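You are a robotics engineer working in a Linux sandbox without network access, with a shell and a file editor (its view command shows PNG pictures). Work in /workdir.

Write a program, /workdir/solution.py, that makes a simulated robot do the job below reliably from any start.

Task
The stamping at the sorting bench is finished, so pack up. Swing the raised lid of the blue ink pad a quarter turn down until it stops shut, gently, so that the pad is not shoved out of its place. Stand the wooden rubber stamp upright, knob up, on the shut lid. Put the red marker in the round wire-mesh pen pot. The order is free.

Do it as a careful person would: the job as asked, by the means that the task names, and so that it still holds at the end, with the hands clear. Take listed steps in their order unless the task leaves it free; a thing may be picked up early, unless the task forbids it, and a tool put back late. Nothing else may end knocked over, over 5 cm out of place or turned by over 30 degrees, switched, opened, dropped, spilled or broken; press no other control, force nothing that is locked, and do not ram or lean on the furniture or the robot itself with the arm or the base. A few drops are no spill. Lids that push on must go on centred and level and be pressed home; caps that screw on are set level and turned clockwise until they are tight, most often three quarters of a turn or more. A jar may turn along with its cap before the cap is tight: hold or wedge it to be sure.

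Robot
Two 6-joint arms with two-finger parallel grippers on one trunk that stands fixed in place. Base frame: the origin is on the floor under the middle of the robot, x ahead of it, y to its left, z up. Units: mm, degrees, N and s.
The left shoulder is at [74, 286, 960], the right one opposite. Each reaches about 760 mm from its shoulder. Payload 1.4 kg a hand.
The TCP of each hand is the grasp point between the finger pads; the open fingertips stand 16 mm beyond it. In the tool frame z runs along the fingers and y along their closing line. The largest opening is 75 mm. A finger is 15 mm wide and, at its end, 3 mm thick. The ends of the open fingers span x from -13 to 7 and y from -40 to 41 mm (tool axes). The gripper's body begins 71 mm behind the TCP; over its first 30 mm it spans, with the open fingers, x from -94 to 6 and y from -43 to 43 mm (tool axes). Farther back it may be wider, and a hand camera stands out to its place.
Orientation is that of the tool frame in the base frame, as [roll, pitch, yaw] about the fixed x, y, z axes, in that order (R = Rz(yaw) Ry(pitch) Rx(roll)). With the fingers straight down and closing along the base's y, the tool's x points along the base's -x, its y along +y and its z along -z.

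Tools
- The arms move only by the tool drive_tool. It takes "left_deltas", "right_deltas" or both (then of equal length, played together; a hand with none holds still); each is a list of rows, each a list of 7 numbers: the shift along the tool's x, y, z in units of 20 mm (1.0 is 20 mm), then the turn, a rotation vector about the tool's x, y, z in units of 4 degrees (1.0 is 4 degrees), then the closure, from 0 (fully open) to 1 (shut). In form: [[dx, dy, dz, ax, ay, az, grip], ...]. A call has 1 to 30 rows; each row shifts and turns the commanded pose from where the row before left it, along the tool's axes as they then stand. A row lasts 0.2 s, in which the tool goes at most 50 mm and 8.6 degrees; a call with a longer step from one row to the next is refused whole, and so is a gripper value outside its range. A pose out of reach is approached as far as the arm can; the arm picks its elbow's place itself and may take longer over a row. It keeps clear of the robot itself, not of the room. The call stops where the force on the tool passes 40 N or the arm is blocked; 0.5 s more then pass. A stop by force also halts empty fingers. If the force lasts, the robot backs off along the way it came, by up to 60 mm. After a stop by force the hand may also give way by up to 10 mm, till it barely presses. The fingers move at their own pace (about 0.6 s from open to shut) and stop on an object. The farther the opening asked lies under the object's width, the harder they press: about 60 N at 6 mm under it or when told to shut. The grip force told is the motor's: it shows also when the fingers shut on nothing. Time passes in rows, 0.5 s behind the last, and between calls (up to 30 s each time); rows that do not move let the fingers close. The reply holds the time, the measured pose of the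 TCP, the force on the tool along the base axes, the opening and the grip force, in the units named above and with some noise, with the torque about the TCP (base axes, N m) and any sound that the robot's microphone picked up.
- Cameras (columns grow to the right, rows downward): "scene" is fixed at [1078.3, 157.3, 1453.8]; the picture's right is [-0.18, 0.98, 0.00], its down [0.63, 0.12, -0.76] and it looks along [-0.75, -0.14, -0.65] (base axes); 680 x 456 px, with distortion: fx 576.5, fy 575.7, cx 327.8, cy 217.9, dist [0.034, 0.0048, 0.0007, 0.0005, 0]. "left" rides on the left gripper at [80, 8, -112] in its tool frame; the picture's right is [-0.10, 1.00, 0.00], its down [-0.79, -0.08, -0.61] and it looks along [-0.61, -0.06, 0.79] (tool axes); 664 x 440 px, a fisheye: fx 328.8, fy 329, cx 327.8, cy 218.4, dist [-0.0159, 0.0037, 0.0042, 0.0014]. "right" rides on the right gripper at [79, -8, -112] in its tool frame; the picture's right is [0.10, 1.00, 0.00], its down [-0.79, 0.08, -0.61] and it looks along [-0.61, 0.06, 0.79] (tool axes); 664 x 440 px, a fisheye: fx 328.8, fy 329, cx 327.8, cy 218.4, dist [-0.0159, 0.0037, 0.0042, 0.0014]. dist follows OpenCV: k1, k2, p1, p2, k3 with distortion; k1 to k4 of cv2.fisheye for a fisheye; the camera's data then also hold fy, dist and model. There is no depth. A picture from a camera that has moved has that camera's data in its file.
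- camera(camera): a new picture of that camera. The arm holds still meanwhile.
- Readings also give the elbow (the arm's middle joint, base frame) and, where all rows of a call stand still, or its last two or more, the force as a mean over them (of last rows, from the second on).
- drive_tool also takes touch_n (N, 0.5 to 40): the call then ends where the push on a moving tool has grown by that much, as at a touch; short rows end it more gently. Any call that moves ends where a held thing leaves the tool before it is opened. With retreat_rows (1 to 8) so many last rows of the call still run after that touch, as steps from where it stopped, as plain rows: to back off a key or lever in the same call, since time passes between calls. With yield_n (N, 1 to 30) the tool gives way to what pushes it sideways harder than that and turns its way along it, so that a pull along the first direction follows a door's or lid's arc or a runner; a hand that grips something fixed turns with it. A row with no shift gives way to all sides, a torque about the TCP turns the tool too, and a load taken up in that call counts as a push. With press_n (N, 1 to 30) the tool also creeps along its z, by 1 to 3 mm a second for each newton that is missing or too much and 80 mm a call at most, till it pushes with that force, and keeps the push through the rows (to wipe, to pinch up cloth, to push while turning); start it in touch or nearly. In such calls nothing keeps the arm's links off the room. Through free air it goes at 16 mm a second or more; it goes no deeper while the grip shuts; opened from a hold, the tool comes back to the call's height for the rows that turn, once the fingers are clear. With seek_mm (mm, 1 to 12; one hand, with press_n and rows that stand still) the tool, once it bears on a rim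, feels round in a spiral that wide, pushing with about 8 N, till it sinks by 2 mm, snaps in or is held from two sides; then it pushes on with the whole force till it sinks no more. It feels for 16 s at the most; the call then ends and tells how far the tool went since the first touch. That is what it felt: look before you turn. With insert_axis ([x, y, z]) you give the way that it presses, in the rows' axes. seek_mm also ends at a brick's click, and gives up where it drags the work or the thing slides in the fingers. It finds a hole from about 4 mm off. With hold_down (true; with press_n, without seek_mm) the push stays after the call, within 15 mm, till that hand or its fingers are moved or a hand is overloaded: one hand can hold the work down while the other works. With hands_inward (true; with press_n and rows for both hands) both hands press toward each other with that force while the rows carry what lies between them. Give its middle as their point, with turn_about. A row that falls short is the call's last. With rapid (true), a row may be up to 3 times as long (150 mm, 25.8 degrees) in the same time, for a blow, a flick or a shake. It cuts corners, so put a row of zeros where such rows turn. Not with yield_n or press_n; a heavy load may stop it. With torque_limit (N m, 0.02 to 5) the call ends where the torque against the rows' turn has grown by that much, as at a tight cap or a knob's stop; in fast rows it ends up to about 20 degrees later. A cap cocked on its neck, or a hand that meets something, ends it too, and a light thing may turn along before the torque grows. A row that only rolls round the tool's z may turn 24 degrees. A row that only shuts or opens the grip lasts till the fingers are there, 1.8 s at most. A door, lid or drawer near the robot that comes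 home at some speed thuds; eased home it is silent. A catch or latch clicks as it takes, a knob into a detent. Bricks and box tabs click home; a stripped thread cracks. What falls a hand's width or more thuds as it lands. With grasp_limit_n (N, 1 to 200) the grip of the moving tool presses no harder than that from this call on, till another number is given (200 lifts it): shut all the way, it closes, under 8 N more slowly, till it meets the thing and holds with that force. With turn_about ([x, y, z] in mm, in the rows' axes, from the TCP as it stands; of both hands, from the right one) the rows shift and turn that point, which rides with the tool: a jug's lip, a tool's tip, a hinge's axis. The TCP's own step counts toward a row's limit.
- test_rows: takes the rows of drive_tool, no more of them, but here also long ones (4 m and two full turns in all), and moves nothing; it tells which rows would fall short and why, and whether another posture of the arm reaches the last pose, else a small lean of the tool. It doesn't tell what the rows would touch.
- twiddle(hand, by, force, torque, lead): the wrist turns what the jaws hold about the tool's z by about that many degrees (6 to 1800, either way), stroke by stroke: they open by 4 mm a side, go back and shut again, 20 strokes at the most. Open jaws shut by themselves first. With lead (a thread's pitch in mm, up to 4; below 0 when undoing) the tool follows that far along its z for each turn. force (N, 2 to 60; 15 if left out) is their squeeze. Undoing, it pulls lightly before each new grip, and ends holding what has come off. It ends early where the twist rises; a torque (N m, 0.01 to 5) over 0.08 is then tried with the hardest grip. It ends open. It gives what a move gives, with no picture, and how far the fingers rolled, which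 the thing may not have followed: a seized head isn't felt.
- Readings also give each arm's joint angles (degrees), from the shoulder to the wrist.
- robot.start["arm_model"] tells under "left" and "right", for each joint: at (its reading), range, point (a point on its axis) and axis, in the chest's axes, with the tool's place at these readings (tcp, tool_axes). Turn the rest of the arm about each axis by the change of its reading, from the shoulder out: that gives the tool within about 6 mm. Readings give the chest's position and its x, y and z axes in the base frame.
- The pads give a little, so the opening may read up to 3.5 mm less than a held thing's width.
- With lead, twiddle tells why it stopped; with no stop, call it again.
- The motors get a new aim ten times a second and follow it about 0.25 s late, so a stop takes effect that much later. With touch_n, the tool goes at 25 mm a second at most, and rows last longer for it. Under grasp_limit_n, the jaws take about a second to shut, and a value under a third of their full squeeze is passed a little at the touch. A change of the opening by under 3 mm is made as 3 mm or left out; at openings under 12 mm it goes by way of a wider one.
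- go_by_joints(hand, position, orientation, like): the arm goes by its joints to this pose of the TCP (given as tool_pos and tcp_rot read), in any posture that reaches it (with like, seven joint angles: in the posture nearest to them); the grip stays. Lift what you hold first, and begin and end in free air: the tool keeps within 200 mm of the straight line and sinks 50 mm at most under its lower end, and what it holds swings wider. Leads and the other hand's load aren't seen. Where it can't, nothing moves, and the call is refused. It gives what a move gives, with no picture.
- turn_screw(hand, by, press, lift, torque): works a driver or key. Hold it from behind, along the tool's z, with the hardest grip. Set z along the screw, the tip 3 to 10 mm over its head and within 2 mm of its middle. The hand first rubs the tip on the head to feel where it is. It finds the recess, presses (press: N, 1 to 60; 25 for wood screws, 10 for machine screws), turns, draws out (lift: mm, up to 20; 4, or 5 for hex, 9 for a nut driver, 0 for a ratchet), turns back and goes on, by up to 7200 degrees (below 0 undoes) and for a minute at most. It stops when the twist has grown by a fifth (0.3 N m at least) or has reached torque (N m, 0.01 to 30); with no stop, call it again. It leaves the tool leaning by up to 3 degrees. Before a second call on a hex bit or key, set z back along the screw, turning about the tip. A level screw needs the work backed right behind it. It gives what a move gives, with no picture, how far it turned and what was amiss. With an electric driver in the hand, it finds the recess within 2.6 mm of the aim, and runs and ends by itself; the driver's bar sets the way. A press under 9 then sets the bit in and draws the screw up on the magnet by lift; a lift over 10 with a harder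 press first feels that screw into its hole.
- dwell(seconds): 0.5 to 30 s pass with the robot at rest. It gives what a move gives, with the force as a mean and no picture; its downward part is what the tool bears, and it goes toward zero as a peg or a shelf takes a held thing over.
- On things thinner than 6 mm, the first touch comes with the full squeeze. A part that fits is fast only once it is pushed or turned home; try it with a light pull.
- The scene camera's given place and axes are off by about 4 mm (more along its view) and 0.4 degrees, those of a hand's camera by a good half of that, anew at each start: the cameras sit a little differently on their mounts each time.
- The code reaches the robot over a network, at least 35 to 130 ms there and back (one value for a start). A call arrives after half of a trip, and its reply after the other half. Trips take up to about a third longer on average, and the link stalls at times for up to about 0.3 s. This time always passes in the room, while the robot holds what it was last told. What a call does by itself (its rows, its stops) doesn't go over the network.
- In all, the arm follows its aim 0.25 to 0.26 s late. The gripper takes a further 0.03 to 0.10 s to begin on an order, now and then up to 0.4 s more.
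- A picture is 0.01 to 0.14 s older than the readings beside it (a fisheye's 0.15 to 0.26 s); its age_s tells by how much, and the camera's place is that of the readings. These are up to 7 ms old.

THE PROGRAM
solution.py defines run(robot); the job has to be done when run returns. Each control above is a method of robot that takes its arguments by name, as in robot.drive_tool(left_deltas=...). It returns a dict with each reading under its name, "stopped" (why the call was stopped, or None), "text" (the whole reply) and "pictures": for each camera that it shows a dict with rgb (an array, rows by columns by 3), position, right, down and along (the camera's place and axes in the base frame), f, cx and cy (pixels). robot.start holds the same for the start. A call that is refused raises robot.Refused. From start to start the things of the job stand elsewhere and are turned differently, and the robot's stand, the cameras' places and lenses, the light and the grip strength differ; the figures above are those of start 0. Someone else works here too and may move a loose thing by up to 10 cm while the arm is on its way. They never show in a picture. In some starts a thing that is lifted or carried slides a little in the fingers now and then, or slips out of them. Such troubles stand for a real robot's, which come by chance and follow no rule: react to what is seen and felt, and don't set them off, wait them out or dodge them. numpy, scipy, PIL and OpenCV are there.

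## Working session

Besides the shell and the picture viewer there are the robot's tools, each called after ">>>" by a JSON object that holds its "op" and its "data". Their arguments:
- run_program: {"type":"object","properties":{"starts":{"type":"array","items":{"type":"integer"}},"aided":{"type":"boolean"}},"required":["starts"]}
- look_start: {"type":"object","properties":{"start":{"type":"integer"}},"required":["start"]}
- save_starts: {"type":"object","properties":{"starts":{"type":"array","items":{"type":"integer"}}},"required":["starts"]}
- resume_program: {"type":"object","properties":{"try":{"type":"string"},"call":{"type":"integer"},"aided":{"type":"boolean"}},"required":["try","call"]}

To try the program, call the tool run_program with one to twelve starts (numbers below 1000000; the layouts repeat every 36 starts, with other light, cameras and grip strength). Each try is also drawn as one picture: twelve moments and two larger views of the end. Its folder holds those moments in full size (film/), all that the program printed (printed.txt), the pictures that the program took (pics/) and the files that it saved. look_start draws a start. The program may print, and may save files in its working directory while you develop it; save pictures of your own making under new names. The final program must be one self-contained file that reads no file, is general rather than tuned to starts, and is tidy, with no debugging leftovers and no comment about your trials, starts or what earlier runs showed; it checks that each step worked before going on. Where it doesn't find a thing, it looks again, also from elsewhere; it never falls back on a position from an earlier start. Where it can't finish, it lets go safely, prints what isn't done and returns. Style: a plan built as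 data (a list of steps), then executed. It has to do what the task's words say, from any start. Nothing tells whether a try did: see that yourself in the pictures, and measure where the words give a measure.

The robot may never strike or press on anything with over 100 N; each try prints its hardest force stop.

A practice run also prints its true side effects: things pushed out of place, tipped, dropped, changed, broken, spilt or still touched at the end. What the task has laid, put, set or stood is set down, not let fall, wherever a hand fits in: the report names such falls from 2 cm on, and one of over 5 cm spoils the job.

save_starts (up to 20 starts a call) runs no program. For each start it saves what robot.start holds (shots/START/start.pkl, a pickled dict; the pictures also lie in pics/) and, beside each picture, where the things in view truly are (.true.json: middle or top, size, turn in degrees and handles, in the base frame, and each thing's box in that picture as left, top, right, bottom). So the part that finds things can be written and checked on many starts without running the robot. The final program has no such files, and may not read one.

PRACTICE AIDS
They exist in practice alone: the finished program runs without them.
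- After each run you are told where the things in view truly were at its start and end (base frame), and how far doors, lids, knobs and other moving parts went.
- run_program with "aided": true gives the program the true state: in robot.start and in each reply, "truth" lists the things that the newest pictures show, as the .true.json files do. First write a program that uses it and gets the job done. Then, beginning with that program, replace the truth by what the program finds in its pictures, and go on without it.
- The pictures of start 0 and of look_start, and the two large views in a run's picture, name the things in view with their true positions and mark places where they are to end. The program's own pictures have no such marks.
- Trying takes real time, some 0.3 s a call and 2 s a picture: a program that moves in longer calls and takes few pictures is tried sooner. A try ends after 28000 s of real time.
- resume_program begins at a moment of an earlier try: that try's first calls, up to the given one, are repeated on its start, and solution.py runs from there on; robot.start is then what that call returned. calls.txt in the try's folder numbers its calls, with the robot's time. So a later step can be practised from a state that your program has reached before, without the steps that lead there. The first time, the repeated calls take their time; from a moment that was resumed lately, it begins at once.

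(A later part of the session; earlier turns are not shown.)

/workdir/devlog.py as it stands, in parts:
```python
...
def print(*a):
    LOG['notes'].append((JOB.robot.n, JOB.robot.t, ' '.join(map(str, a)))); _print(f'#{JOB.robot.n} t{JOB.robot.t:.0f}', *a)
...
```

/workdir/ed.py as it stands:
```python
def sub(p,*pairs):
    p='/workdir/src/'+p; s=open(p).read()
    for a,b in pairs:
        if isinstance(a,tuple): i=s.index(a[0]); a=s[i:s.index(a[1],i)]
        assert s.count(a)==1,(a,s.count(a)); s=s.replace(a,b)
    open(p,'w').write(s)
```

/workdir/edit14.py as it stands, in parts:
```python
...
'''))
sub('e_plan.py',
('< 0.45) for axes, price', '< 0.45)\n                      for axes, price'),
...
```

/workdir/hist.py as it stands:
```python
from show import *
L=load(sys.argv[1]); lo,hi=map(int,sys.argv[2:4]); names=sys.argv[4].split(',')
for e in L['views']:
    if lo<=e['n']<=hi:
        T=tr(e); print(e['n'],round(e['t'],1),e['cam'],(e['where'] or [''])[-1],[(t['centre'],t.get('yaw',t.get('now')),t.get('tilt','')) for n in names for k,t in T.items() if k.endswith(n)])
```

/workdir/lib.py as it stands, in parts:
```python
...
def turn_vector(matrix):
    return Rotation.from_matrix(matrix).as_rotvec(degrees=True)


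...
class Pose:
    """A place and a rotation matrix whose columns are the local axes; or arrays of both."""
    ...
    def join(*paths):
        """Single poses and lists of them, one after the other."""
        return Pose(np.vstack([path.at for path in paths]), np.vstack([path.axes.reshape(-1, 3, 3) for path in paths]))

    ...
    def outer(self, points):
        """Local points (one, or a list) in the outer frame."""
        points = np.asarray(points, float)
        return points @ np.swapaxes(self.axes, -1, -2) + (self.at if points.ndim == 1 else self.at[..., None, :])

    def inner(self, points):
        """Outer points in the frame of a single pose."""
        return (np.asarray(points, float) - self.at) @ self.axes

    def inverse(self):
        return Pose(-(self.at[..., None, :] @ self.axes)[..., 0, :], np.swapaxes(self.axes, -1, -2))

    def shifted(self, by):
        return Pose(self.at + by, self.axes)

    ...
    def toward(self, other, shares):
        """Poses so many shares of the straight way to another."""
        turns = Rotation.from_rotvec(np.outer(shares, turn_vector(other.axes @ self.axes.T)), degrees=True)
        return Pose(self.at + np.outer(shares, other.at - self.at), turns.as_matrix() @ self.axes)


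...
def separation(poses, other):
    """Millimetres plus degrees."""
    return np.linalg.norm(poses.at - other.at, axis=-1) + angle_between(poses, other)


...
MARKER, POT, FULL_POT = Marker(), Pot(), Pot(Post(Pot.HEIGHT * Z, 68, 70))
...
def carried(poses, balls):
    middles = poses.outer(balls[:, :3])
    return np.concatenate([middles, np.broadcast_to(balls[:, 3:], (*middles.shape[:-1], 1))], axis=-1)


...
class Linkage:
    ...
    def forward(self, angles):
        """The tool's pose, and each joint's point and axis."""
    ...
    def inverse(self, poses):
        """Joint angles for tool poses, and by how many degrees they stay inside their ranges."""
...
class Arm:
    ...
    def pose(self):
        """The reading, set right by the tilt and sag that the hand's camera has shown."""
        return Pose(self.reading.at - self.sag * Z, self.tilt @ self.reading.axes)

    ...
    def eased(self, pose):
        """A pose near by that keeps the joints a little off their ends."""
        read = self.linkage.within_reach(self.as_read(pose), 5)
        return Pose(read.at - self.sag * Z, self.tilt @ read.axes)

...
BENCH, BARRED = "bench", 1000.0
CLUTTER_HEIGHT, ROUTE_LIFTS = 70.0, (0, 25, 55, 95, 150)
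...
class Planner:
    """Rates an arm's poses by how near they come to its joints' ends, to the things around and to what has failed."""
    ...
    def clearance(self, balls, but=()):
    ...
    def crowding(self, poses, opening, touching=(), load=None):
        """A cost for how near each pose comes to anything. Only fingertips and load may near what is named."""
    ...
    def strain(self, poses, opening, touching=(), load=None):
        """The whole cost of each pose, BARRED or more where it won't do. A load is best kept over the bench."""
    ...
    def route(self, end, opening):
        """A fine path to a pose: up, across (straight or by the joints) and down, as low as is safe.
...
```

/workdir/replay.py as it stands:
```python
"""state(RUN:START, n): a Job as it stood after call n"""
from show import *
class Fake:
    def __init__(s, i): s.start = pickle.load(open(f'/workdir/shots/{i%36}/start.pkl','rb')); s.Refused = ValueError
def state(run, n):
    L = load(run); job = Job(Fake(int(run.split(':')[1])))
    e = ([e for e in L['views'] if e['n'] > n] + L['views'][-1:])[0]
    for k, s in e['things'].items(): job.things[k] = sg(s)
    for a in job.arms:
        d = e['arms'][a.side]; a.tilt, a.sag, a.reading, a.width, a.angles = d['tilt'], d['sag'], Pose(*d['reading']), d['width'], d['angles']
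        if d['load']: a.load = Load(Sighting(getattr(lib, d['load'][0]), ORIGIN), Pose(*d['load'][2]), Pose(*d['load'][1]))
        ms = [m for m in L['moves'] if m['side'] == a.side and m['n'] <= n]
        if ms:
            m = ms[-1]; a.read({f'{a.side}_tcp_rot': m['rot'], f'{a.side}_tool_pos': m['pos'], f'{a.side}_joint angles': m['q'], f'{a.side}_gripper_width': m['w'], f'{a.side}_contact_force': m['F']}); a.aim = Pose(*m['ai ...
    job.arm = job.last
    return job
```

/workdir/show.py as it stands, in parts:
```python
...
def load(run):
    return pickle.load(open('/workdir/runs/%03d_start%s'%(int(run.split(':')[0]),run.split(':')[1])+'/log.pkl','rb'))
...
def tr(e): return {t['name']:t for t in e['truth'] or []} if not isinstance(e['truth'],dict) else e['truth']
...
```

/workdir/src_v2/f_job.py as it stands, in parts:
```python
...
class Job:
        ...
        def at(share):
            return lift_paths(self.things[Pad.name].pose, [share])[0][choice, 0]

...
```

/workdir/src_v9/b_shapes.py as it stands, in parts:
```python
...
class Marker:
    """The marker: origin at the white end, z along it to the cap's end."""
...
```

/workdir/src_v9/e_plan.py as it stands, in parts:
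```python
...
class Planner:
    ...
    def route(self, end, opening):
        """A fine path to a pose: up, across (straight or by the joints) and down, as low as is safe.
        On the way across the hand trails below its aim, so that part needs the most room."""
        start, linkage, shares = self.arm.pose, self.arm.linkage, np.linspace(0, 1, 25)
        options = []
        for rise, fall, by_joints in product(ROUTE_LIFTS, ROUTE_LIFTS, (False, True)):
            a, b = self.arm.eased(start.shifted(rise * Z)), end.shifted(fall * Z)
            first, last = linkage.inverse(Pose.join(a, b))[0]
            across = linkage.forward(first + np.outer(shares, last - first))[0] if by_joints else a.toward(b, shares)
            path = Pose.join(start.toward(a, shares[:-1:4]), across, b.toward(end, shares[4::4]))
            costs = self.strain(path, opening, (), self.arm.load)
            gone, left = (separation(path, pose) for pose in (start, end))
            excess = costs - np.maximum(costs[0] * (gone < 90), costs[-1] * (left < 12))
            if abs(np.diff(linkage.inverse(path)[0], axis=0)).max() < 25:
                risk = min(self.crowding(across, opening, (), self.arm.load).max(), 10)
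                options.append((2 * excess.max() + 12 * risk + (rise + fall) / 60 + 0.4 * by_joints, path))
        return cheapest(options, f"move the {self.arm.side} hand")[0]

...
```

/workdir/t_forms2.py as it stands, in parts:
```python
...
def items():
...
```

```bash
cd /workdir; export OMP_NUM_THREADS=1 OPENBLAS_NUM_THREADS=1; sed -n 140,206p src/b_shapes.py; cat > t_tmp.py <<'E'
from replay import *
L = load('095:3012')
job = state('095:3012', 59); arm = job.arm
e = [e for e in L['views'] if e['n']==60][0]
print(arm.side, 'tilt', turn_vector(arm.tilt).round(1), 'sag', arm.sag, arm.pose.at)
m = [m for m in L['moves'] if m['n']==62][0]
end = Pose(*m['aim']); end = Pose(end.at-arm.sag*Z, arm.tilt@end.axes)
arm.load = arm.load._replace(origin=arm.load.origin._replace(pose=arm.pose@arm.load.pose))
pl = Planner(arm, job.things)
path = pl.route(end, arm.width)
B = carried(path, arm.load.balls)
g = pl.clearance(B, (Marker.name, BENCH))
for i in range(len(g)): print(i, path.at[i].round(), B[i][np.argmin(B[i][:,2])].round(), g[i].round())
for n in (60, 63, 66):
    e = [e for e in L['views'] if e['n']==n][0]; T = tr(e)
    a = e['arms']['left']; P = Pose(*a['pose']) @ Pose(*a['load'][1])
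    print(n, 'model mid', P.outer(Marker.LENGTH/2*Z).round(), P.axes[:,2].round(2), 'true', T['red marker']['centre'], T['red marker'].get('size'), T.get('marker cap', {}).get('centre'), T['red marker'].get('foot_top_z'), T['pen pot'].get('foot_top_z'), T['pen pot'].get('size'))
E
python t_tmp.py
```

```text
              Ball(KNOB, KNOB_RADIUS), Ball(47 * Z, 11), Ball(36 * Z, 7), Ball(25 * Z, 8)]
    balls = np.array([[0, 0, 60.5, 17], [0, 0, 36, 12], *product([-22, 0, 22], [-7, 7], [10], [10])], float)

    def __init__(self, rest, fair):
        self.rest, self.fair, self.upright = rest, fair, rest.axes[2, 2] > 0.99
        self.yaws = np.arange(0, 180 if self.upright else 360, 15.0)

    def template(self, eye, step):
        points, tangents = seen_outline(self.solids, eye, step, True)
        middles = np.where(points[:, 2:] > 30, self.KNOB, 12 * Z)
        away = np.cross(tangents, unit(points - eye))
        around = points + 6 * unit(away * np.sum(away * (points - middles), axis=1, keepdims=True))
        around = around[points[:, 2] < 22]
        wood = [*product([-22, 22], [-8, 8], [16]), *product([-8, 8], [-8, 8], [61]), (0, 0, 40), (0, 0, 20)]
        return Template(points, tangents, *painted((WOOD, wood), (CLOTH, around[::max(1, len(around) // 6)])))


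class Marker:
    """The marker: origin at the white end, z along it to the cap's end."""
    name = "red marker"
    LENGTH, RADIUS, BARREL = 164.5, 7.0, (20.0, 118.5)
    rest = Pose(np.array([-LENGTH / 2, 0, RADIUS]), turn(Y, 90))
    key_spot, key_colour, span, yaws, fair = LENGTH / 2 * Z, RED, LENGTH / 2, np.arange(0, 360, 5.0), 0.38
    solids = [Post((0, 0, 0), RADIUS + 1, LENGTH)]
    balls = np.array([[0, 0, z, 8] for z in np.linspace(7, LENGTH - 7, 12)])

    def template(self, eye, step):
        side = unit(np.cross(Z, eye))
        front = np.cross(side, Z) * self.RADIUS

        def along(low, high, offsets, gap):
            return np.array([z * Z + offset * side for z in spaced(low, high, gap) for offset in offsets])

        sides = along(2, self.LENGTH - 2, (-self.RADIUS, self.RADIUS), 3 * step)
        bands = [z * Z + front + offset * side for z in self.BARREL for offset in (-2, 2)]
        ends = [z * Z + front * np.sign((eye[2] - z) * (1 if z else -1)) * -0.8 for z in (0, self.LENGTH)]
        tangents = [Z] * len(sides) + [side] * (len(bands) + len(ends))
        return Template(np.vstack([sides, bands, ends]), np.array(tangents), *painted(
            (WHITE, along(2, 14, (-2, 2), 6) + front), (RED, along(*self.BARREL, (-4, 4), 17) + 0.8 * front),
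            (GREY, along(122, self.LENGTH, (-3, 3), 14) + 0.9 * front), (CLOTH, along(0, self.LENGTH, (-14, 14), 55))))


class Pot:
    """The pen pot: origin under its middle."""
    name = "pen pot"
    RADIUS, HEIGHT = 40.0, 98.0
    rest, key_spot, key_colour, span, yaws, fair = ORIGIN, 2 * Z, GREY, RADIUS, np.zeros(1), 0.32

    def __init__(self, *contents):
        self.solids = [Post((0, 0, 0), self.RADIUS + 1, self.HEIGHT), *contents]

    def template(self, eye, step):
        rim, rim_tangents = ring(self.RADIUS - 1.5, self.HEIGHT - 2, 2 * step)
        across = 2.4 * unit(np.cross(rim_tangents, rim - eye))
        foot, foot_tangents = ring(self.RADIUS, 1.5, step)
        foot[foot @ eye < self.RADIUS ** 2, 2] = 8
        points, tangents = [rim + across, rim - across, foot], [rim_tangents, rim_tangents, foot_tangents]
        return Template(np.vstack(points), np.vstack(tangents), *painted(
            (GREY, rim[::max(1, len(rim) // 10)]), (GREY, ring(30, 2, 20)[0]), (CLOTH, ring(52, 0, 32)[0])))


SHUT_PAD, OPEN_PAD, FLAT_PAD = PAD_FORMS = Pad(0.0, LID, 0.48), Pad(85.0, TIN, 0.42), Pad(180.0, LID, 0.40)
LEANING_PAD = Pad(73.0, TIN, 0.42)
MARKER, POT, FULL_POT = Marker(), Pot(), Pot(Post(Pot.HEIGHT * Z, 68, 70))
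STAMP, STAMP_ON_LID = Stamp(ORIGIN, 0.36), Stamp(Pose(Pad.TOP * Z), 0.36)
STAMP_ON_SIDE = Stamp(Pose([0, 20, 16], turn(X, 90)), 0.39)
STAMP_ON_END = Stamp(Pose([-20, 0, 35], turn(Y, 108.5)), 0.43)
left tilt [0.4 0.2 0. ] sag -3.6915507488408568 [541.9         74.9        771.09155075]
0 [542.  75. 771.] [670.  61. 757.   8.] 140.0
1 [542.  75. 796.] [670.  61. 782.   8.] 146.0
2 [542.  75. 821.] [670.  61. 807.   8.] 155.0
3 [542.  75. 846.] [670.  61. 832.   8.] 157.0
4 [542.  75. 871.] [670.  61. 857.   8.] 162.0
5 [542.  75. 896.] [670.  61. 882.   8.] 170.0
6 [542.  75. 921.] [670.  61. 907.   8.] 181.0
7 [533.  84. 923.] [661.  77. 904.   8.] 175.0
8 [524.  92. 926.] [651.  92. 900.   8.] 170.0
9 [515. 101. 928.] [641. 107. 896.   8.] 165.0
10 [506. 110. 931.] [630. 122. 892.   8.] 158.0
11 [498. 119. 933.] [618. 136. 888.   8.] 149.0
12 [489. 128. 935.] [605. 150. 884.   8.] 138.0
13 [480. 137. 938.] [592. 163. 879.   8.] 125.0
14 [471. 145. 940.] [579. 175. 875.   8.] 110.0
15 [462. 154. 942.] [565. 187. 871.   8.] 94.0
16 [453. 163. 945.] [550. 198. 866.   8.] 77.0
17 [445. 172. 947.] [535. 208. 862.   8.] 61.0
18 [436. 181. 950.] [520. 217. 859.   8.] 46.0
19 [427. 190. 952.] [505. 226. 855.   8.] 34.0
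20 [418. 198. 954.] [489. 234. 852.   8.] 26.0
21 [409. 207. 957.] [473. 241. 849.   8.] 23.0
22 [400. 216. 959.] [457. 247. 847.   8.] 21.0
23 [391. 225. 961.] [440. 253. 845.   8.] 19.0
24 [383. 234. 964.] [424. 258. 844.   8.] 20.0
25 [374. 243. 966.] [408. 263. 843.   8.] 27.0
26 [365. 251. 969.] [393. 266. 843.   8.] 39.0
27 [356. 260. 971.] [377. 270. 844.   8.] 52.0
28 [347. 269. 973.] [362. 272. 845.   8.] 67.0
29 [338. 278. 976.] [347. 275. 847.   8.] 81.0
30 [330. 287. 978.] [332. 277. 849.   8.] 96.0
31 [330. 287. 978.] [332. 277. 849.   8.] 96.0
32 [330. 287. 978.] [332. 277. 849.   8.] 96.0
33 [330. 287. 978.] [332. 277. 849.   8.] 96.0
34 [330. 287. 978.] [332. 277. 849.   8.] 96.0
35 [330. 287. 978.] [332. 277. 849.   8.] 96.0
36 [330. 287. 978.] [332. 277. 849.   8.] 96.0
60 model mid [595.  69. 759.] [ 0.99 -0.11 -0.03] true [608.0, 60.0, 769.0] [14.0, 14.0, 149.0] [675.0, 58.0, 767.0] [759.0, 780.0] [720.0, 818.0] [80.0, 80.0, 98.0]
63 model mid [332. 279. 923.] [ 0.    0.02 -1.  ] true [315.0, 281.0, 885.0] [14.0, 14.0, 149.0] [317.0, 280.0, 818.0] [810.0, 960.0] [720.0, 818.0] [80.0, 80.0, 98.0]
66 model mid [434. 310. 926.] [ 0.    0.02 -1.  ] true [425.0, 313.0, 908.0] [14.0, 14.0, 149.0] [430.0, 314.0, 841.0] [833.0, 983.0] [720.0, 818.0] [80.0, 80.0, 98.0]
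```

```bash
cd /workdir; export OMP_NUM_THREADS=1 OPENBLAS_NUM_THREADS=1; python show.py 095:3012 finds 30 58 | grep "again MARKER" | cut -c1-200; python show.py 095:3012 moves 31 50 | cut -c1-200; cat > t_tmp2.py <<'E'
from replay import *
L = load('095:3012')
for n in (60, 64, 66, 67, 84, 85):
    e = [e for e in L['views'] if e['n']==n][0]; a = e['arms']['left']
    P = Pose(*a['load'][1]); print(n, 'TCP in marker frame', P.inner(np.zeros(3)).round(1), 'axis in tool', P.axes[:,2].round(2), 'sag', round(a['sag'],1), 'tilt', turn_vector(a['tilt']).round(1), 'tool z', a['pose'][1][:,2].round(2))
print(L['lower'])
job = state('095:3012', 59); arm = job.arm
m = [m for m in L['moves'] if m['n']==62][0]
end = Pose(*m['aim']); end = Pose(end.at-arm.sag*Z, arm.tilt@end.axes)
arm.load = arm.load._replace(origin=arm.load.origin._replace(pose=arm.pose@arm.load.pose))
self = Planner(arm, job.things); opening = arm.width
start, linkage, shares = self.arm.pose, self.arm.linkage, np.linspace(0, 1, 25)
for rise, fall, by_joints in product(ROUTE_LIFTS[2:], ROUTE_LIFTS, (False, True)):
    a, b = self.arm.eased(start.shifted(rise * Z)), end.shifted(fall * Z)
    first, last = linkage.inverse(Pose.join(a, b))[0]
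    across = linkage.forward(first + np.outer(shares, last - first))[0] if by_joints else a.toward(b, shares)
    path = Pose.join(start.toward(a, shares[:-1:4]), across, b.toward(end, shares[4::4]))
    costs = self.strain(path, opening, (), self.arm.load)
    gone, left = (separation(path, pose) for pose in (start, end))
    excess = costs - np.maximum(costs[0] * (gone < 90), costs[-1] * (left < 12))
    risk = min(self.crowding(across, opening, (), self.arm.load).max(), 10)
    g = self.clearance(carried(across, arm.load.balls), (Marker.name, BENCH)).min()
    print(rise, fall, by_joints, 'excess', excess.max().round(1), 'risk', np.round(risk,1), 'gap', g.round(), 'slack', linkage.inverse(path)[1].min().round(), 'total', np.round(2 * excess.max() + 12 * risk + (rise + fall) / 60 + 0.4 * by_joints, 1))
E
python t_tmp2.py
```

```text
30 scene locate/glance again MARKER share 1.0 -> ('MARKER', [623, 58, 727], 2.46, 'tilt', 0.0, 'sag', 0.0) off 1 {} 
34 left pick/look again MARKER share 1.0 -> ('MARKER', [600, 67, 727], 1.45, 'tilt', 0.5, 'sag', -3.7) off 32 {} 
38 left approach/confirm again MARKER share 1.0 -> ('MARKER', [619, 71, 727], 1.63, 'tilt', 7.6, 'sag', -8.4) off 20 {} 
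41 left approach/confirm again MARKER share 1.0 -> ('MARKER', [607, 66, 727], 0.46, 'tilt', 1.3, 'sag', -7.1) off 7 {} 
57 left pick/confirm again MARKER share 0.46 -> None off None {} 
31 84.5 r 20 do/retire/travel [231.3, -506.2, 1021.4] lag [-2.2, 0.5, 0.2] 0.4 F [-3, 4, -5] w 74.8  
32 89.9 l 22 pick/face/travel [548.3, 61.3, 841.3] lag [-1.0, 2.8, 4.0] 0.5 F [-3, 2, 1] w 75.1  
35 94.5 l 4 approach/travel/grip [551.3, 59.7, 841.3] lag [2.0, 1.2, 4.0] 0.7 F [1, -1, 1] w 43.9  
36 96.1 l 3 pick/approach/travel [548.9, 71.8, 792.3] lag [2.3, -1.1, 8.6] 0.8 F [1, 0, 2] w 43.9  
39 99.9 l 3 approach/settle/settle [546.2, 72.6, 759.1] lag [1.1, -1.0, 7.1] 1.1 F [0, -1, 3] w 43.9  
42 103.4 l 2 approach/lower/lower [542.9, 74.5, 747.4] lag [-2.6, 0.9, 3.4] 0.4 F [-5, 1, 2] w 43.9  
43 104.2 l 1 approach/lower/lower [544.0, 74.1, 741.7] lag [-3.3, 1.3, 2.3] 0.5 F [-9, 4, 2] w 43.9  
44 104.9 l 1 approach/lower/lower [545.9, 72.8, 739.5] lag [-2.7, 0.6, 3.1] 0.4 F [-4, 2, 2] w 43.9  
45 105.7 l 1 approach/lower/lower [546.9, 72.2, 738.2] lag [-2.1, 0.0, 4.8] 0.3 F [-4, 3, 2] w 43.9  
46 106.5 l 1 approach/lower/lower [547.2, 72.4, 735.6] lag [-1.7, 0.2, 5.2] 0.3 F [-4, 2, 3] w 43.9  
47 107.3 l 1 approach/lower/lower [547.8, 71.8, 732.7] lag [-1.1, -0.3, 5.3] 0.3 F [-7, 4, 3] w 43.9  
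48 108.1 l 1 approach/lower/lower [548.7, 71.6, 730.9] lag [-0.1, -0.5, 6.5] 0.5 F [-2, 2, 1] w 43.9  
49 108.8 l 1 approach/lower/lower [547.9, 71.8, 726.5] lag [-0.9, -0.3, 5.1] 0.2 F [-3, 1, 1] w 43.9  
50 109.6 l 1 approach/lower/lower [547.8, 72.1, 723.1] lag [-1.0, 0.0, 4.7] 0.2 F [-5, 2, 2] w 43.9  
60 TCP in marker frame [-10.4   0.   28.5] axis in tool [-0.87  0.    0.5 ] sag -3.7 tilt [0.4 0.2 0. ] tool z [ 0.47 -0.03 -0.88]
64 TCP in marker frame [-8.1  0.  21.2] axis in tool [-0.79  0.    0.61] sag -3.7 tilt [0.4 0.2 0. ] tool z [ 0.22 -0.83 -0.51]
66 TCP in marker frame [-8.1  0.  21.2] axis in tool [-0.79  0.    0.61] sag 6.4 tilt [ 5.5  3.6 -0. ] tool z [ 0.2  -0.76 -0.62]
67 TCP in marker frame [-8.1  0.  21.2] axis in tool [-0.79  0.    0.61] sag 6.4 tilt [ 5.5  3.6 -0. ] tool z [ 0.21 -0.76 -0.62]
84 TCP in marker frame [-8.1  0.  21.2] axis in tool [-0.79  0.    0.61] sag 6.4 tilt [ 5.5  3.6 -0. ] tool z [ 0.2  -0.8  -0.57]
85 TCP in marker frame [-9.8  0.  24.4] axis in tool [-0.81  0.    0.59] sag 6.4 tilt [ 5.5  3.6 -0. ] tool z [ 0.2  -0.8  -0.57]
[(24, ['try_step', 'attempt', 'do', 'shut_lid', 'lower'], None, -4.3988550119590855), (55, ['try_step', 'attempt', 'do', 'pick', 'approach', 'lower'], None, -11.264855711710197), (83, ['try_step', 'attempt', 'do', 'set_down', 'lower'], 'red marker', 24.82231199049079), (134, ['try_step', 'attempt', 'do', 'set_down', 'lower'], 'rubber stamp', -0.3266182732023708)]
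55 0 False excess 1009.1 risk 10 gap -8.0 slack 14.0 total 2139.0
55 0 True excess 1009.1 risk 10 gap -8.0 slack 14.0 total 2139.6
55 25 False excess 10.1 risk 4.6 gap 2.0 slack 8.0 total 77.1
55 25 True excess 1009.1 risk 10 gap -8.0 slack 8.0 total 2140.0
55 55 False excess 13.0 risk 0.6 gap 19.0 slack 1.0 total 34.9
55 55 True excess 1009.0 risk 10 gap -8.0 slack 1.0 total 2140.2
55 95 False excess 2019.9 risk 0.0 gap 41.0 slack -8.0 total 4042.3
55 95 True excess 2019.9 risk 10 gap -0.0 slack -8.0 total 4162.7
55 150 False excess 2034.8 risk 0.0 gap 69.0 slack -20.0 total 4073.0
55 150 True excess 2034.8 risk 0.3 gap 22.0 slack -20.0 total 4076.5
95 0 False excess 6.9 risk 4.5 gap 3.0 slack 14.0 total 69.5
95 0 True excess 1009.1 risk 10 gap -8.0 slack 14.0 total 2140.2
95 25 False excess 10.1 risk 0.7 gap 18.0 slack 8.0 total 30.4
95 25 True excess 1009.1 risk 10 gap -8.0 slack 8.0 total 2140.7
95 55 False excess 13.0 risk 0.0 gap 35.0 slack 1.0 total 28.6
95 55 True excess 1006.8 risk 10 gap -3.0 slack 1.0 total 2136.6
95 95 False excess 2019.9 risk 0.0 gap 58.0 slack -8.0 total 4043.0
95 95 True excess 2019.9 risk 1.1 gap 16.0 slack -8.0 total 4056.1
95 150 False excess 2034.8 risk 0.0 gap 87.0 slack -20.0 total 4073.7
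95 150 True excess 2034.8 risk 0.0 gap 41.0 slack -20.0 total 4074.1
150 0 False excess 6.9 risk 0.6 gap 19.0 slack 14.0 total 22.9
150 0 True excess 1009.3 risk 10 gap -8.0 slack 14.0 total 2141.6
150 25 False excess 10.1 risk 0.0 gap 37.0 slack 8.0 total 23.1
150 25 True excess 10.1 risk 3.7 gap 5.0 slack 8.0 total 67.8
150 55 False excess 13.0 risk 0.0 gap 58.0 slack 1.0 total 29.5
150 55 True excess 13.1 risk 0.2 gap 23.0 slack 1.0 total 31.8
150 95 False excess 2019.9 risk 0.0 gap 81.0 slack -8.0 total 4043.9
150 95 True excess 2019.9 risk 0.0 gap 44.0 slack -8.0 total 4044.3
150 150 False excess 2034.8 risk 0.0 gap 112.0 slack -20.0 total 4074.6
150 150 True excess 2034.8 risk 0.0 gap 70.0 slack -20.0 total 4075.0
```

```bash
cd /workdir; export OMP_NUM_THREADS=1 OPENBLAS_NUM_THREADS=1; cat > t_tmp.py <<'E'
from show import *
import glob
rows = []
for d in sorted(glob.glob('runs/*_start*/log.pkl')):
    run = d.split('/')[1].replace('_start', ':')
    if int(run[:3]) < 74: continue
    L = load(run); last = None
    for e in L['views']:
        if e['cam'] != 'scene' or not e.get('truth') or 'set_down' not in e['where']: continue
        T = tr(e)
        for side, a in e['arms'].items():
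            if not a['load']: continue
            shape = getattr(lib, a['load'][0]); t = T.get(shape.name)
            if not t or 'foot_top_z' not in t: continue
            P = Pose(*a['pose']) @ Pose(*a['load'][1])
            B = carried(P, shape.balls); low = (B[:, 2] - B[:, 3]).min()
            true = min(t['foot_top_z'][0], T.get('marker cap', {}).get('foot_top_z', [9999])[0] if shape is MARKER else 9999)
            if shape is MARKER and abs(P.axes[2,2]) > 0.8 and P.axes[2,2] < 0 and 'marker cap' not in T: true -= 15
            rows.append((run, e['n'], shape.name, e['where'][-2], true - low, low))
for name in ('red marker', 'rubber stamp'):
    for w in ('set_down', 'look', 'confirm'):
        v = np.array([r[4] for r in rows if r[2] == name and r[3] == w])
        if len(v): print(name, w, len(v), np.percentile(v, [0, 2, 10, 50, 90, 98, 100]).round())
for r in sorted(rows, key=lambda r: r[4])[:25]: print(r[:4], np.round(r[4:]))
E
python t_tmp.py
```

```text
red marker set_down 107 [-29. -19.  -5.  -1.   2.   6.   9.]
red marker look 102 [-45. -14. -10.  -1.   7.  11.  17.]
red marker confirm 200 [-25. -11.  -7.  -0.   5.   9.  14.]
rubber stamp set_down 110 [-4. -3. -2.  0.  3.  4. 18.]
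rubber stamp look 109 [-5. -4. -3. -0.  3.  8. 18.]
rubber stamp confirm 212 [-6. -4. -2.  0.  3.  5. 11.]
('095:3012', 63, 'red marker', 'look') [-45. 840.]
('074:2010', 57, 'red marker', 'set_down') [-29. 758.]
('095:3012', 84, 'red marker', 'confirm') [-25. 749.]
('095:3012', 66, 'red marker', 'confirm') [-25. 843.]
('088:2112', 56, 'red marker', 'set_down') [-21. 762.]
('074:2010', 92, 'red marker', 'set_down') [-20. 764.]
('075:2005', 88, 'red marker', 'confirm') [-17. 740.]
('074:2010', 98, 'red marker', 'confirm') [-15. 841.]
('093:3003', 57, 'red marker', 'look') [-14. 840.]
('088:2114', 54, 'red marker', 'look') [-14. 840.]
('075:2011', 63, 'red marker', 'look') [-14. 836.]
('089:2127', 65, 'red marker', 'look') [-13. 836.]
('089:2126', 62, 'red marker', 'look') [-13. 837.]
('088:2112', 59, 'red marker', 'look') [-12. 837.]
('087:2100', 67, 'red marker', 'look') [-12. 835.]
('075:2012', 59, 'red marker', 'confirm') [-11. 846.]
('075:2004', 56, 'red marker', 'look') [-11. 838.]
('090:2140', 171, 'red marker', 'look') [-11. 842.]
('075:2005', 68, 'red marker', 'confirm') [-11. 844.]
('075:2012', 80, 'red marker', 'confirm') [-11. 734.]
('088:2116', 88, 'red marker', 'confirm') [-10. 733.]
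('088:2116', 68, 'red marker', 'confirm') [-10. 848.]
('092:105', 60, 'red marker', 'look') [-10. 836.]
('093:3003', 60, 'red marker', 'confirm') [-10. 847.]
('075:2009', 59, 'red marker', 'look') [-10. 843.]
```

```bash
cd /workdir; export OMP_NUM_THREADS=1 OPENBLAS_NUM_THREADS=1; sed -i "s/^g=np.array.*/for ld in (0,1):\n    o_=[o for o in out if o[3]==ld]; g=np.array([o[4] for o in o_]); print('load',ld,len(o_), [(t,int((g<t).sum())) for t in (12,20,24,28,35,45)], 'slack<4', sum(o[8]<4 for o in o_),'slack<8', sum(o[8]<8 for o in o_),'mean rise',np.mean([o[9] for o in o_]).round())/; s/\[:25\]/[:10]/" t_route.py; ./build.sh; time python t_route.py old 093 095; python - <<'E'
from ed import sub
sub('e_plan.py',
("""        On the way across the hand trails below its aim, so that part needs the most room.\"\"\"
        start, linkage, shares = self.arm.pose, self.arm.linkage, np.linspace(0, 1, 25)
        options = []
""", """        On the way across the hand trails below its aim and a load may hang low, so that part needs the most room.\"\"\"
        start, linkage, shares = self.arm.pose, self.arm.linkage, np.linspace(0, 1, 25)
        options, droop = [], 28 if self.arm.load else 8
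"""),
("self.crowding(across, opening, (), self.arm.load).max(), 10)", "self.crowding(across.shifted(-droop * Z), opening, (), self.arm.load).max(), 10)"))
E
./build.sh; python t_route.py new 093 095
```

```text
load 0 420 [(12, 0), (20, 0), (24, 1), (28, 14), (35, 69), (45, 131)] slack<4 7 slack<8 13 mean rise 3.0
load 1 96 [(12, 0), (20, 2), (24, 2), (28, 10), (35, 37), (45, 78)] slack<4 3 slack<8 9 mean rise 13.0
095:3015 122 do/set_down/travel True 18.1 2 30.3 17.2 2.4 0.0
095:3012 61 set_down/face/travel True 19.1 2 28.6 95.9 14.4 0.0
095:3014 103 check_marker/overlook/travel False 22.2 0 2.8 52.7 5.0 12.3
095:2065 50 check_lid/overlook/travel False 24.9 0 0.3 72.2 16.7 98.9
093:3001 29 check_lid/overlook/travel False 25.1 0 4.3 101.8 16.4 99.3
095:3017 105 set_down/face/travel True 25.2 2 27.4 83.0 22.3 0.0
095:3011 96 check_marker/overlook/travel False 25.6 0 27.1 42.1 14.1 42.2
093:3010 153 do/retire/travel False 25.7 0 110.1 144.3 15.5 0.0
095:3018 104 pick/approach/travel False 26.0 0 27.8 30.5 30.2 0.0
093:3002 100 do/shut_lid/travel False 26.0 0 36.0 33.7 18.1 0.0
load 0 420 [(12, 0), (20, 0), (24, 1), (28, 5), (35, 25), (45, 96)] slack<4 7 slack<8 13 mean rise 5.0
load 1 96 [(12, 0), (20, 1), (24, 1), (28, 4), (35, 7), (45, 10)] slack<4 6 slack<8 17 mean rise 36.0
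095:3015 122 do/set_down/travel True 18.1 2 30.3 17.2 2.4 0.0
095:3014 103 check_marker/overlook/travel False 22.2 0 2.8 52.7 5.0 12.3
095:2065 50 check_lid/overlook/travel False 24.9 0 0.3 72.2 16.7 98.9
093:3001 29 check_lid/overlook/travel False 25.1 0 4.3 101.8 16.4 99.3
095:3018 104 pick/approach/travel False 26.0 0 27.8 30.5 30.2 0.0
095:3014 64 set_down/face/travel True 26.1 2 38.3 84.0 4.3 0.0
093:3001 123 set_down/face/travel True 26.7 2 47.1 29.2 32.0 41.1
095:2029 48 check_lid/overlook/travel False 27.2 0 2.8 66.5 14.4 100.5
095:2065 141 set_down/face/travel True 27.6 2 49.5 40.0 31.6 55.0
095:3017 83 pick/approach/travel False 29.2 0 37.2 29.5 57.6 0.0
real	3m49.387s
user	3m14.826s
sys	0m1.304s
```

```bash
cd /workdir; export OMP_NUM_THREADS=1 OPENBLAS_NUM_THREADS=1; python hist.py 095:3015 108 152 stamp | cut -c1-150; python show.py 095:3015 moves 112 146 | cut -c1-170;  python show.py 095:3015 finds 110 152 | grep -v "scene" | cut -c1-170; python show.py 095:3015 views "[121,124,139]" 1
```

```text
109 186.8 scene glance [([348.0, -175.0, 759.0], -170.0, 0)]
110 186.8 left confirm [([348.0, -175.0, 759.0], -170.0, 0)]
114 191.5 scene glance [([348.0, -175.0, 759.0], -170.0, 0)]
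115 191.5 left confirm [([348.0, -175.0, 759.0], -170.0, 0)]
118 198.5 scene glance [([345.0, -169.0, 796.0], -170.0, 2)]
120 202.2 scene glance [([420.0, -169.0, 801.0], -151.0, 1)]
121 202.2 left look [([420.0, -169.0, 801.0], -151.0, 1)]
123 207.5 scene glance [([522.0, -82.0, 815.0], -171.0, 7)]
124 207.5 left confirm [([522.0, -82.0, 815.0], -171.0, 7)]
144 226.0 scene glance [([528.0, -83.0, 776.0], -173.0, 2)]
145 226.0 left confirm [([528.0, -83.0, 776.0], -173.0, 2)]
151 237.9 left check_stamp [([528.0, -83.0, 775.0], -172.0, 0)]
112 190.6 l 1 approach/settle/settle [350.4, -184.7, 792.9] lag [0.9, 0.3, 4.5] 0.7 F [-4, 5, 1] w 66.5  
113 191.5 l 2 approach/settle/settle [349.2, -184.9, 778.6] lag [0.2, 0.6, 4.7] 0.3 F [-1, 5, 2] w 66.5  
116 196.3 l 7 do/pick/grip [349.7, -185.8, 778.9] lag [0.7, -0.3, 5.0] 0.4 F [-2, 5, 1] w 28.5  
117 198.5 l 8 attempt/do/pick [348.4, -179.5, 816.3] lag [-0.6, 6.0, -17.6] 1.5 F [0, 0, -3] w 28.5  
119 202.2 l 7 set_down/face/travel [424.5, -176.2, 820.7] lag [-2.3, -0.6, 2.3] 0.7 F [-6, 8, 0] w 28.5  
122 207.5 l 9 do/set_down/travel [527.5, -91.1, 832.8] lag [-0.6, -0.2, 3.5] 0.7 F [-11, 9, -1] w 28.5  
125 211.1 l 1 set_down/settle/settle [519.9, -82.1, 809.1] lag [-5.9, 4.1, -16.6] 2.0 F [0, -2, -2] w 28.5  
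126 212.2 l 2 set_down/settle/settle [527.0, -87.2, 831.1] lag [-4.4, 2.9, -14.8] 1.7 F [11, -10, -2] w 28.5  
127 213.1 l 2 set_down/lower/lower [527.1, -86.8, 827.4] lag [-3.5, 2.7, -10.5] 1.4 F [7, -6, 0] w 28.5  
128 214.1 l 2 set_down/lower/lower [527.8, -87.2, 824.1] lag [-2.8, 2.4, -6.1] 1.0 F [6, -4, 0] w 28.5  
129 215.0 l 2 set_down/lower/lower [529.0, -88.5, 822.6] lag [-1.5, 1.1, -1.0] 0.5 F [4, -4, 0] w 28.5  
130 215.8 l 1 set_down/lower/lower [529.7, -88.7, 820.3] lag [-0.7, 1.0, 2.7] 0.3 F [-3, 1, 0] w 28.5  
131 216.5 l 1 set_down/lower/lower [530.5, -90.0, 819.3] lag [0.1, -0.2, 7.1] 0.4 F [-2, 0, 1] w 28.5  
132 217.3 l 1 set_down/lower/lower [529.4, -89.9, 813.4] lag [-0.9, -0.1, 6.1] 0.2 F [-4, 4, 1] w 28.5  
133 218.0 l 1 set_down/lower/lower [527.1, -87.0, 806.3] lag [-1.6, 1.4, 2.1] 0.3 F [1, -1, 0] w 28.5  
134 218.8 l 1 set_down/lower/lower [527.4, -87.5, 805.5] lag [-1.3, 1.0, 4.3] 0.3 F [-2, 2, 1] w 28.5  
135 219.5 l 1 set_down/lower/lower [527.9, -87.5, 802.7] lag [-0.7, 1.0, 4.5] 0.1 F [0, 0, 1] w 28.5  
136 220.3 l 1 set_down/lower/lower [529.4, -88.7, 802.1] lag [0.9, -0.1, 6.9] 0.3 F [1, -1, 1] w 28.5  
137 221.0 l 1 set_down/lower/lower [528.6, -88.6, 797.3] lag [0.1, 0.1, 5.1] 0.1 F [-2, 2, 1] w 28.5  
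138 221.8 l 1 set_down/lower/lower [529.8, -89.3, 796.5] lag [1.4, -0.6, 7.3] 0.4 F [0, 0, 2] w 28.5  
139 222.5 l 1 set_down/lower/lower [529.8, -89.0, 793.5] lag [1.4, -0.2, 7.3] 0.4 F [-4, 3, 3] w 28.5  
140 223.3 l 1 set_down/lower/lower [530.0, -90.1, 793.5] lag [1.7, -1.3, 10.3] 0.5 F [-9, 7, 2] w 28.5  
141 224.1 l 1 set_down/lower/lower [531.3, -90.9, 793.8] lag [3.1, -2.0, 13.6] 0.9 F [-3, 3, 3] w 28.5  
142 224.8 l 1 set_down/lower/lower [532.6, -91.8, 793.8] lag [4.4, -2.8, 16.6] 1.4 F [0, 1, 4] w 28.5  
143 226.0 l 3 set_down/lower/lower [532.7, -92.1, 795.0] lag [4.6, -3.1, 4.2] 1.4 F [2, -3, -1] w 28.5  
146 229.9 l 3 set_down/let_go/grip [532.0, -91.3, 793.9] lag [3.9, -2.3, 3.1] 1.1 F [2, -2, 0] w 31.5  
110 left approach/confirm any None share None -> ('STAMP', [352, -187, 740], 2.66, 'tilt', 1.7, 'sag', -0.7) off None {'STAMP': 2.66} 
110 left approach/confirm again STAMP share 0.92 -> ('STAMP', [352, -187, 740], 2.66, 'tilt', 1.7, 'sag', -0.7) off 5 {} 
115 left pick/confirm any None share None -> ('STAMP', [351, -186, 740], 3.0, 'tilt', 0.9, 'sag', 0.3) off None {'STAMP': 3.0} 
115 left pick/confirm again STAMP share 0.44 -> ('STAMP', [351, -186, 740], 3.0, 'tilt', 0.9, 'sag', 0.3) off 2 {} 
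121 left set_down/look any None share None -> ('SHUT_PAD', [524, -110, 728], 1.25, 'tilt', 4.3, 'sag', 10.9) off None {'SHUT_PAD': 1.25} 
121 left set_down/look again SHUT_PAD share 1.0 -> ('SHUT_PAD', [524, -110, 728], 1.25, 'tilt', 4.3, 'sag', 10.9) off 24 {} 
124 left set_down/confirm any None share None -> ('SHUT_PAD', [562, -110, 728], 1.24, 'tilt', 2.6, 'sag', 3.4) off None {'SHUT_PAD': 1.24} 
124 left set_down/confirm again SHUT_PAD share 0.78 -> ('SHUT_PAD', [544, -116, 728], 1.01, 'tilt', 4.5, 'sag', -3.2) off 24 {} 
145 left set_down/confirm any None share None -> ('SHUT_PAD', [545, -108, 728], 1.08, 'tilt', 5.9, 'sag', -10.9) off None {'SHUT_PAD': 1.08} 
145 left set_down/confirm again SHUT_PAD share 0.9 -> ('SHUT_PAD', [532, -103, 728], 0.79, 'tilt', 2.5, 'sag', -0.2) off 15 {} 
151 left do/check_stamp any None share None -> ('STAMP_ON_LID', [532, -97, 755], 2.55, 'tilt', 4.7, 'sag', -10.5) off None {'STAMP_ON_LID': 2.55, 'STAMP_ON_SIDE': 0.57, '
151 left do/check_stamp any None share None -> ('SHUT_PAD', [539, -113, 728], 1.19, 'tilt', 5.4, 'sag', -9.5) off None {'SHUT_PAD': 1.19} 
151 left do/check_stamp again SHUT_PAD share 0.93 -> ('SHUT_PAD', [539, -113, 728], 1.19, 'tilt', 5.4, 'sag', -9.5) off 22 {} 
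[121, 124]
```

```bash
cd /workdir; export OMP_NUM_THREADS=1 OPENBLAS_NUM_THREADS=1; python show.py 095:3015 views "[121,124,145,151]" 1.1; python show.py 095:3015 finds 20 125 | grep "again SHUT" | cut -c1-170
```

```text
[121, 124, 145, 151]
28 scene locate/glance again SHUT_PAD share 0.92 -> ('SHUT_PAD', [549, -94, 728], 1.18, 'tilt', 0.1, 'sag', 0.1) off 14 {} 
31 right check_lid/look again SHUT_PAD share 1.0 -> ('SHUT_PAD', [541, -99, 728], 1.68, 'tilt', 1.0, 'sag', -2.7) off 6 {} 
32 scene locate/glance again SHUT_PAD share 1.0 -> ('SHUT_PAD', [543, -100, 728], 1.79, 'tilt', 0.1, 'sag', 0.0) off 3 {} 
35 scene look/glance again SHUT_PAD share 1.0 -> ('SHUT_PAD', [543, -100, 728], 1.78, 'tilt', 0.1, 'sag', -0.0) off 3 {} 
36 left pick/look again SHUT_PAD share 0.96 -> ('SHUT_PAD', [529, -97, 728], 1.07, 'tilt', 0.1, 'sag', 0.1) off 18 {} 
39 scene confirm/glance again SHUT_PAD share 1.0 -> ('SHUT_PAD', [544, -100, 728], 1.77, 'tilt', 0.1, 'sag', 0.1) off 21 {} 
42 scene confirm/glance again SHUT_PAD share 1.0 -> ('SHUT_PAD', [543, -100, 728], 1.77, 'tilt', 0.1, 'sag', 0.1) off 20 {} 
54 scene confirm/glance again SHUT_PAD share 1.0 -> ('SHUT_PAD', [543, -100, 728], 1.77, 'tilt', 0.1, 'sag', 0.0) off 20 {} 
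58 scene set_down/glance again SHUT_PAD share 1.0 -> ('SHUT_PAD', [543, -99, 728], 1.79, 'tilt', 0.1, 'sag', -0.0) off 20 {} 
61 scene look/glance again SHUT_PAD share 1.0 -> ('SHUT_PAD', [543, -99, 728], 1.77, 'tilt', 0.1, 'sag', 0.1) off 20 {} 
64 scene confirm/glance again SHUT_PAD share 1.0 -> ('SHUT_PAD', [543, -100, 728], 1.79, 'tilt', 0.1, 'sag', 0.1) off 20 {} 
89 scene confirm/glance again SHUT_PAD share 1.0 -> ('SHUT_PAD', [544, -100, 728], 1.76, 'tilt', 0.1, 'sag', 0.0) off 21 {} 
97 scene look/glance again SHUT_PAD share 1.0 -> ('SHUT_PAD', [543, -100, 728], 1.78, 'tilt', 0.1, 'sag', 0.1) off 20 {} 
99 scene locate/glance again SHUT_PAD share 1.0 -> ('SHUT_PAD', [543, -100, 728], 1.79, 'tilt', 0.1, 'sag', 0.0) off 20 {} 
101 scene look/glance again SHUT_PAD share 1.0 -> ('SHUT_PAD', [543, -100, 728], 1.77, 'tilt', 0.1, 'sag', 0.0) off 20 {} 
105 scene confirm/glance again SHUT_PAD share 1.0 -> ('SHUT_PAD', [543, -99, 728], 1.78, 'tilt', 0.1, 'sag', 0.0) off 20 {} 
109 scene confirm/glance again SHUT_PAD share 1.0 -> ('SHUT_PAD', [543, -100, 728], 1.79, 'tilt', 0.1, 'sag', 0.0) off 20 {} 
114 scene confirm/glance again SHUT_PAD share 1.0 -> ('SHUT_PAD', [543, -100, 728], 1.77, 'tilt', 0.1, 'sag', 0.1) off 20 {} 
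118 scene set_down/glance again SHUT_PAD share 1.0 -> ('SHUT_PAD', [543, -99, 728], 1.77, 'tilt', 0.1, 'sag', 0.1) off 20 {} 
121 left set_down/look again SHUT_PAD share 1.0 -> ('SHUT_PAD', [524, -110, 728], 1.25, 'tilt', 4.3, 'sag', 10.9) off 24 {} 
124 left set_down/confirm again SHUT_PAD share 0.78 -> ('SHUT_PAD', [544, -116, 728], 1.01, 'tilt', 4.5, 'sag', -3.2) off 24 {} 
```

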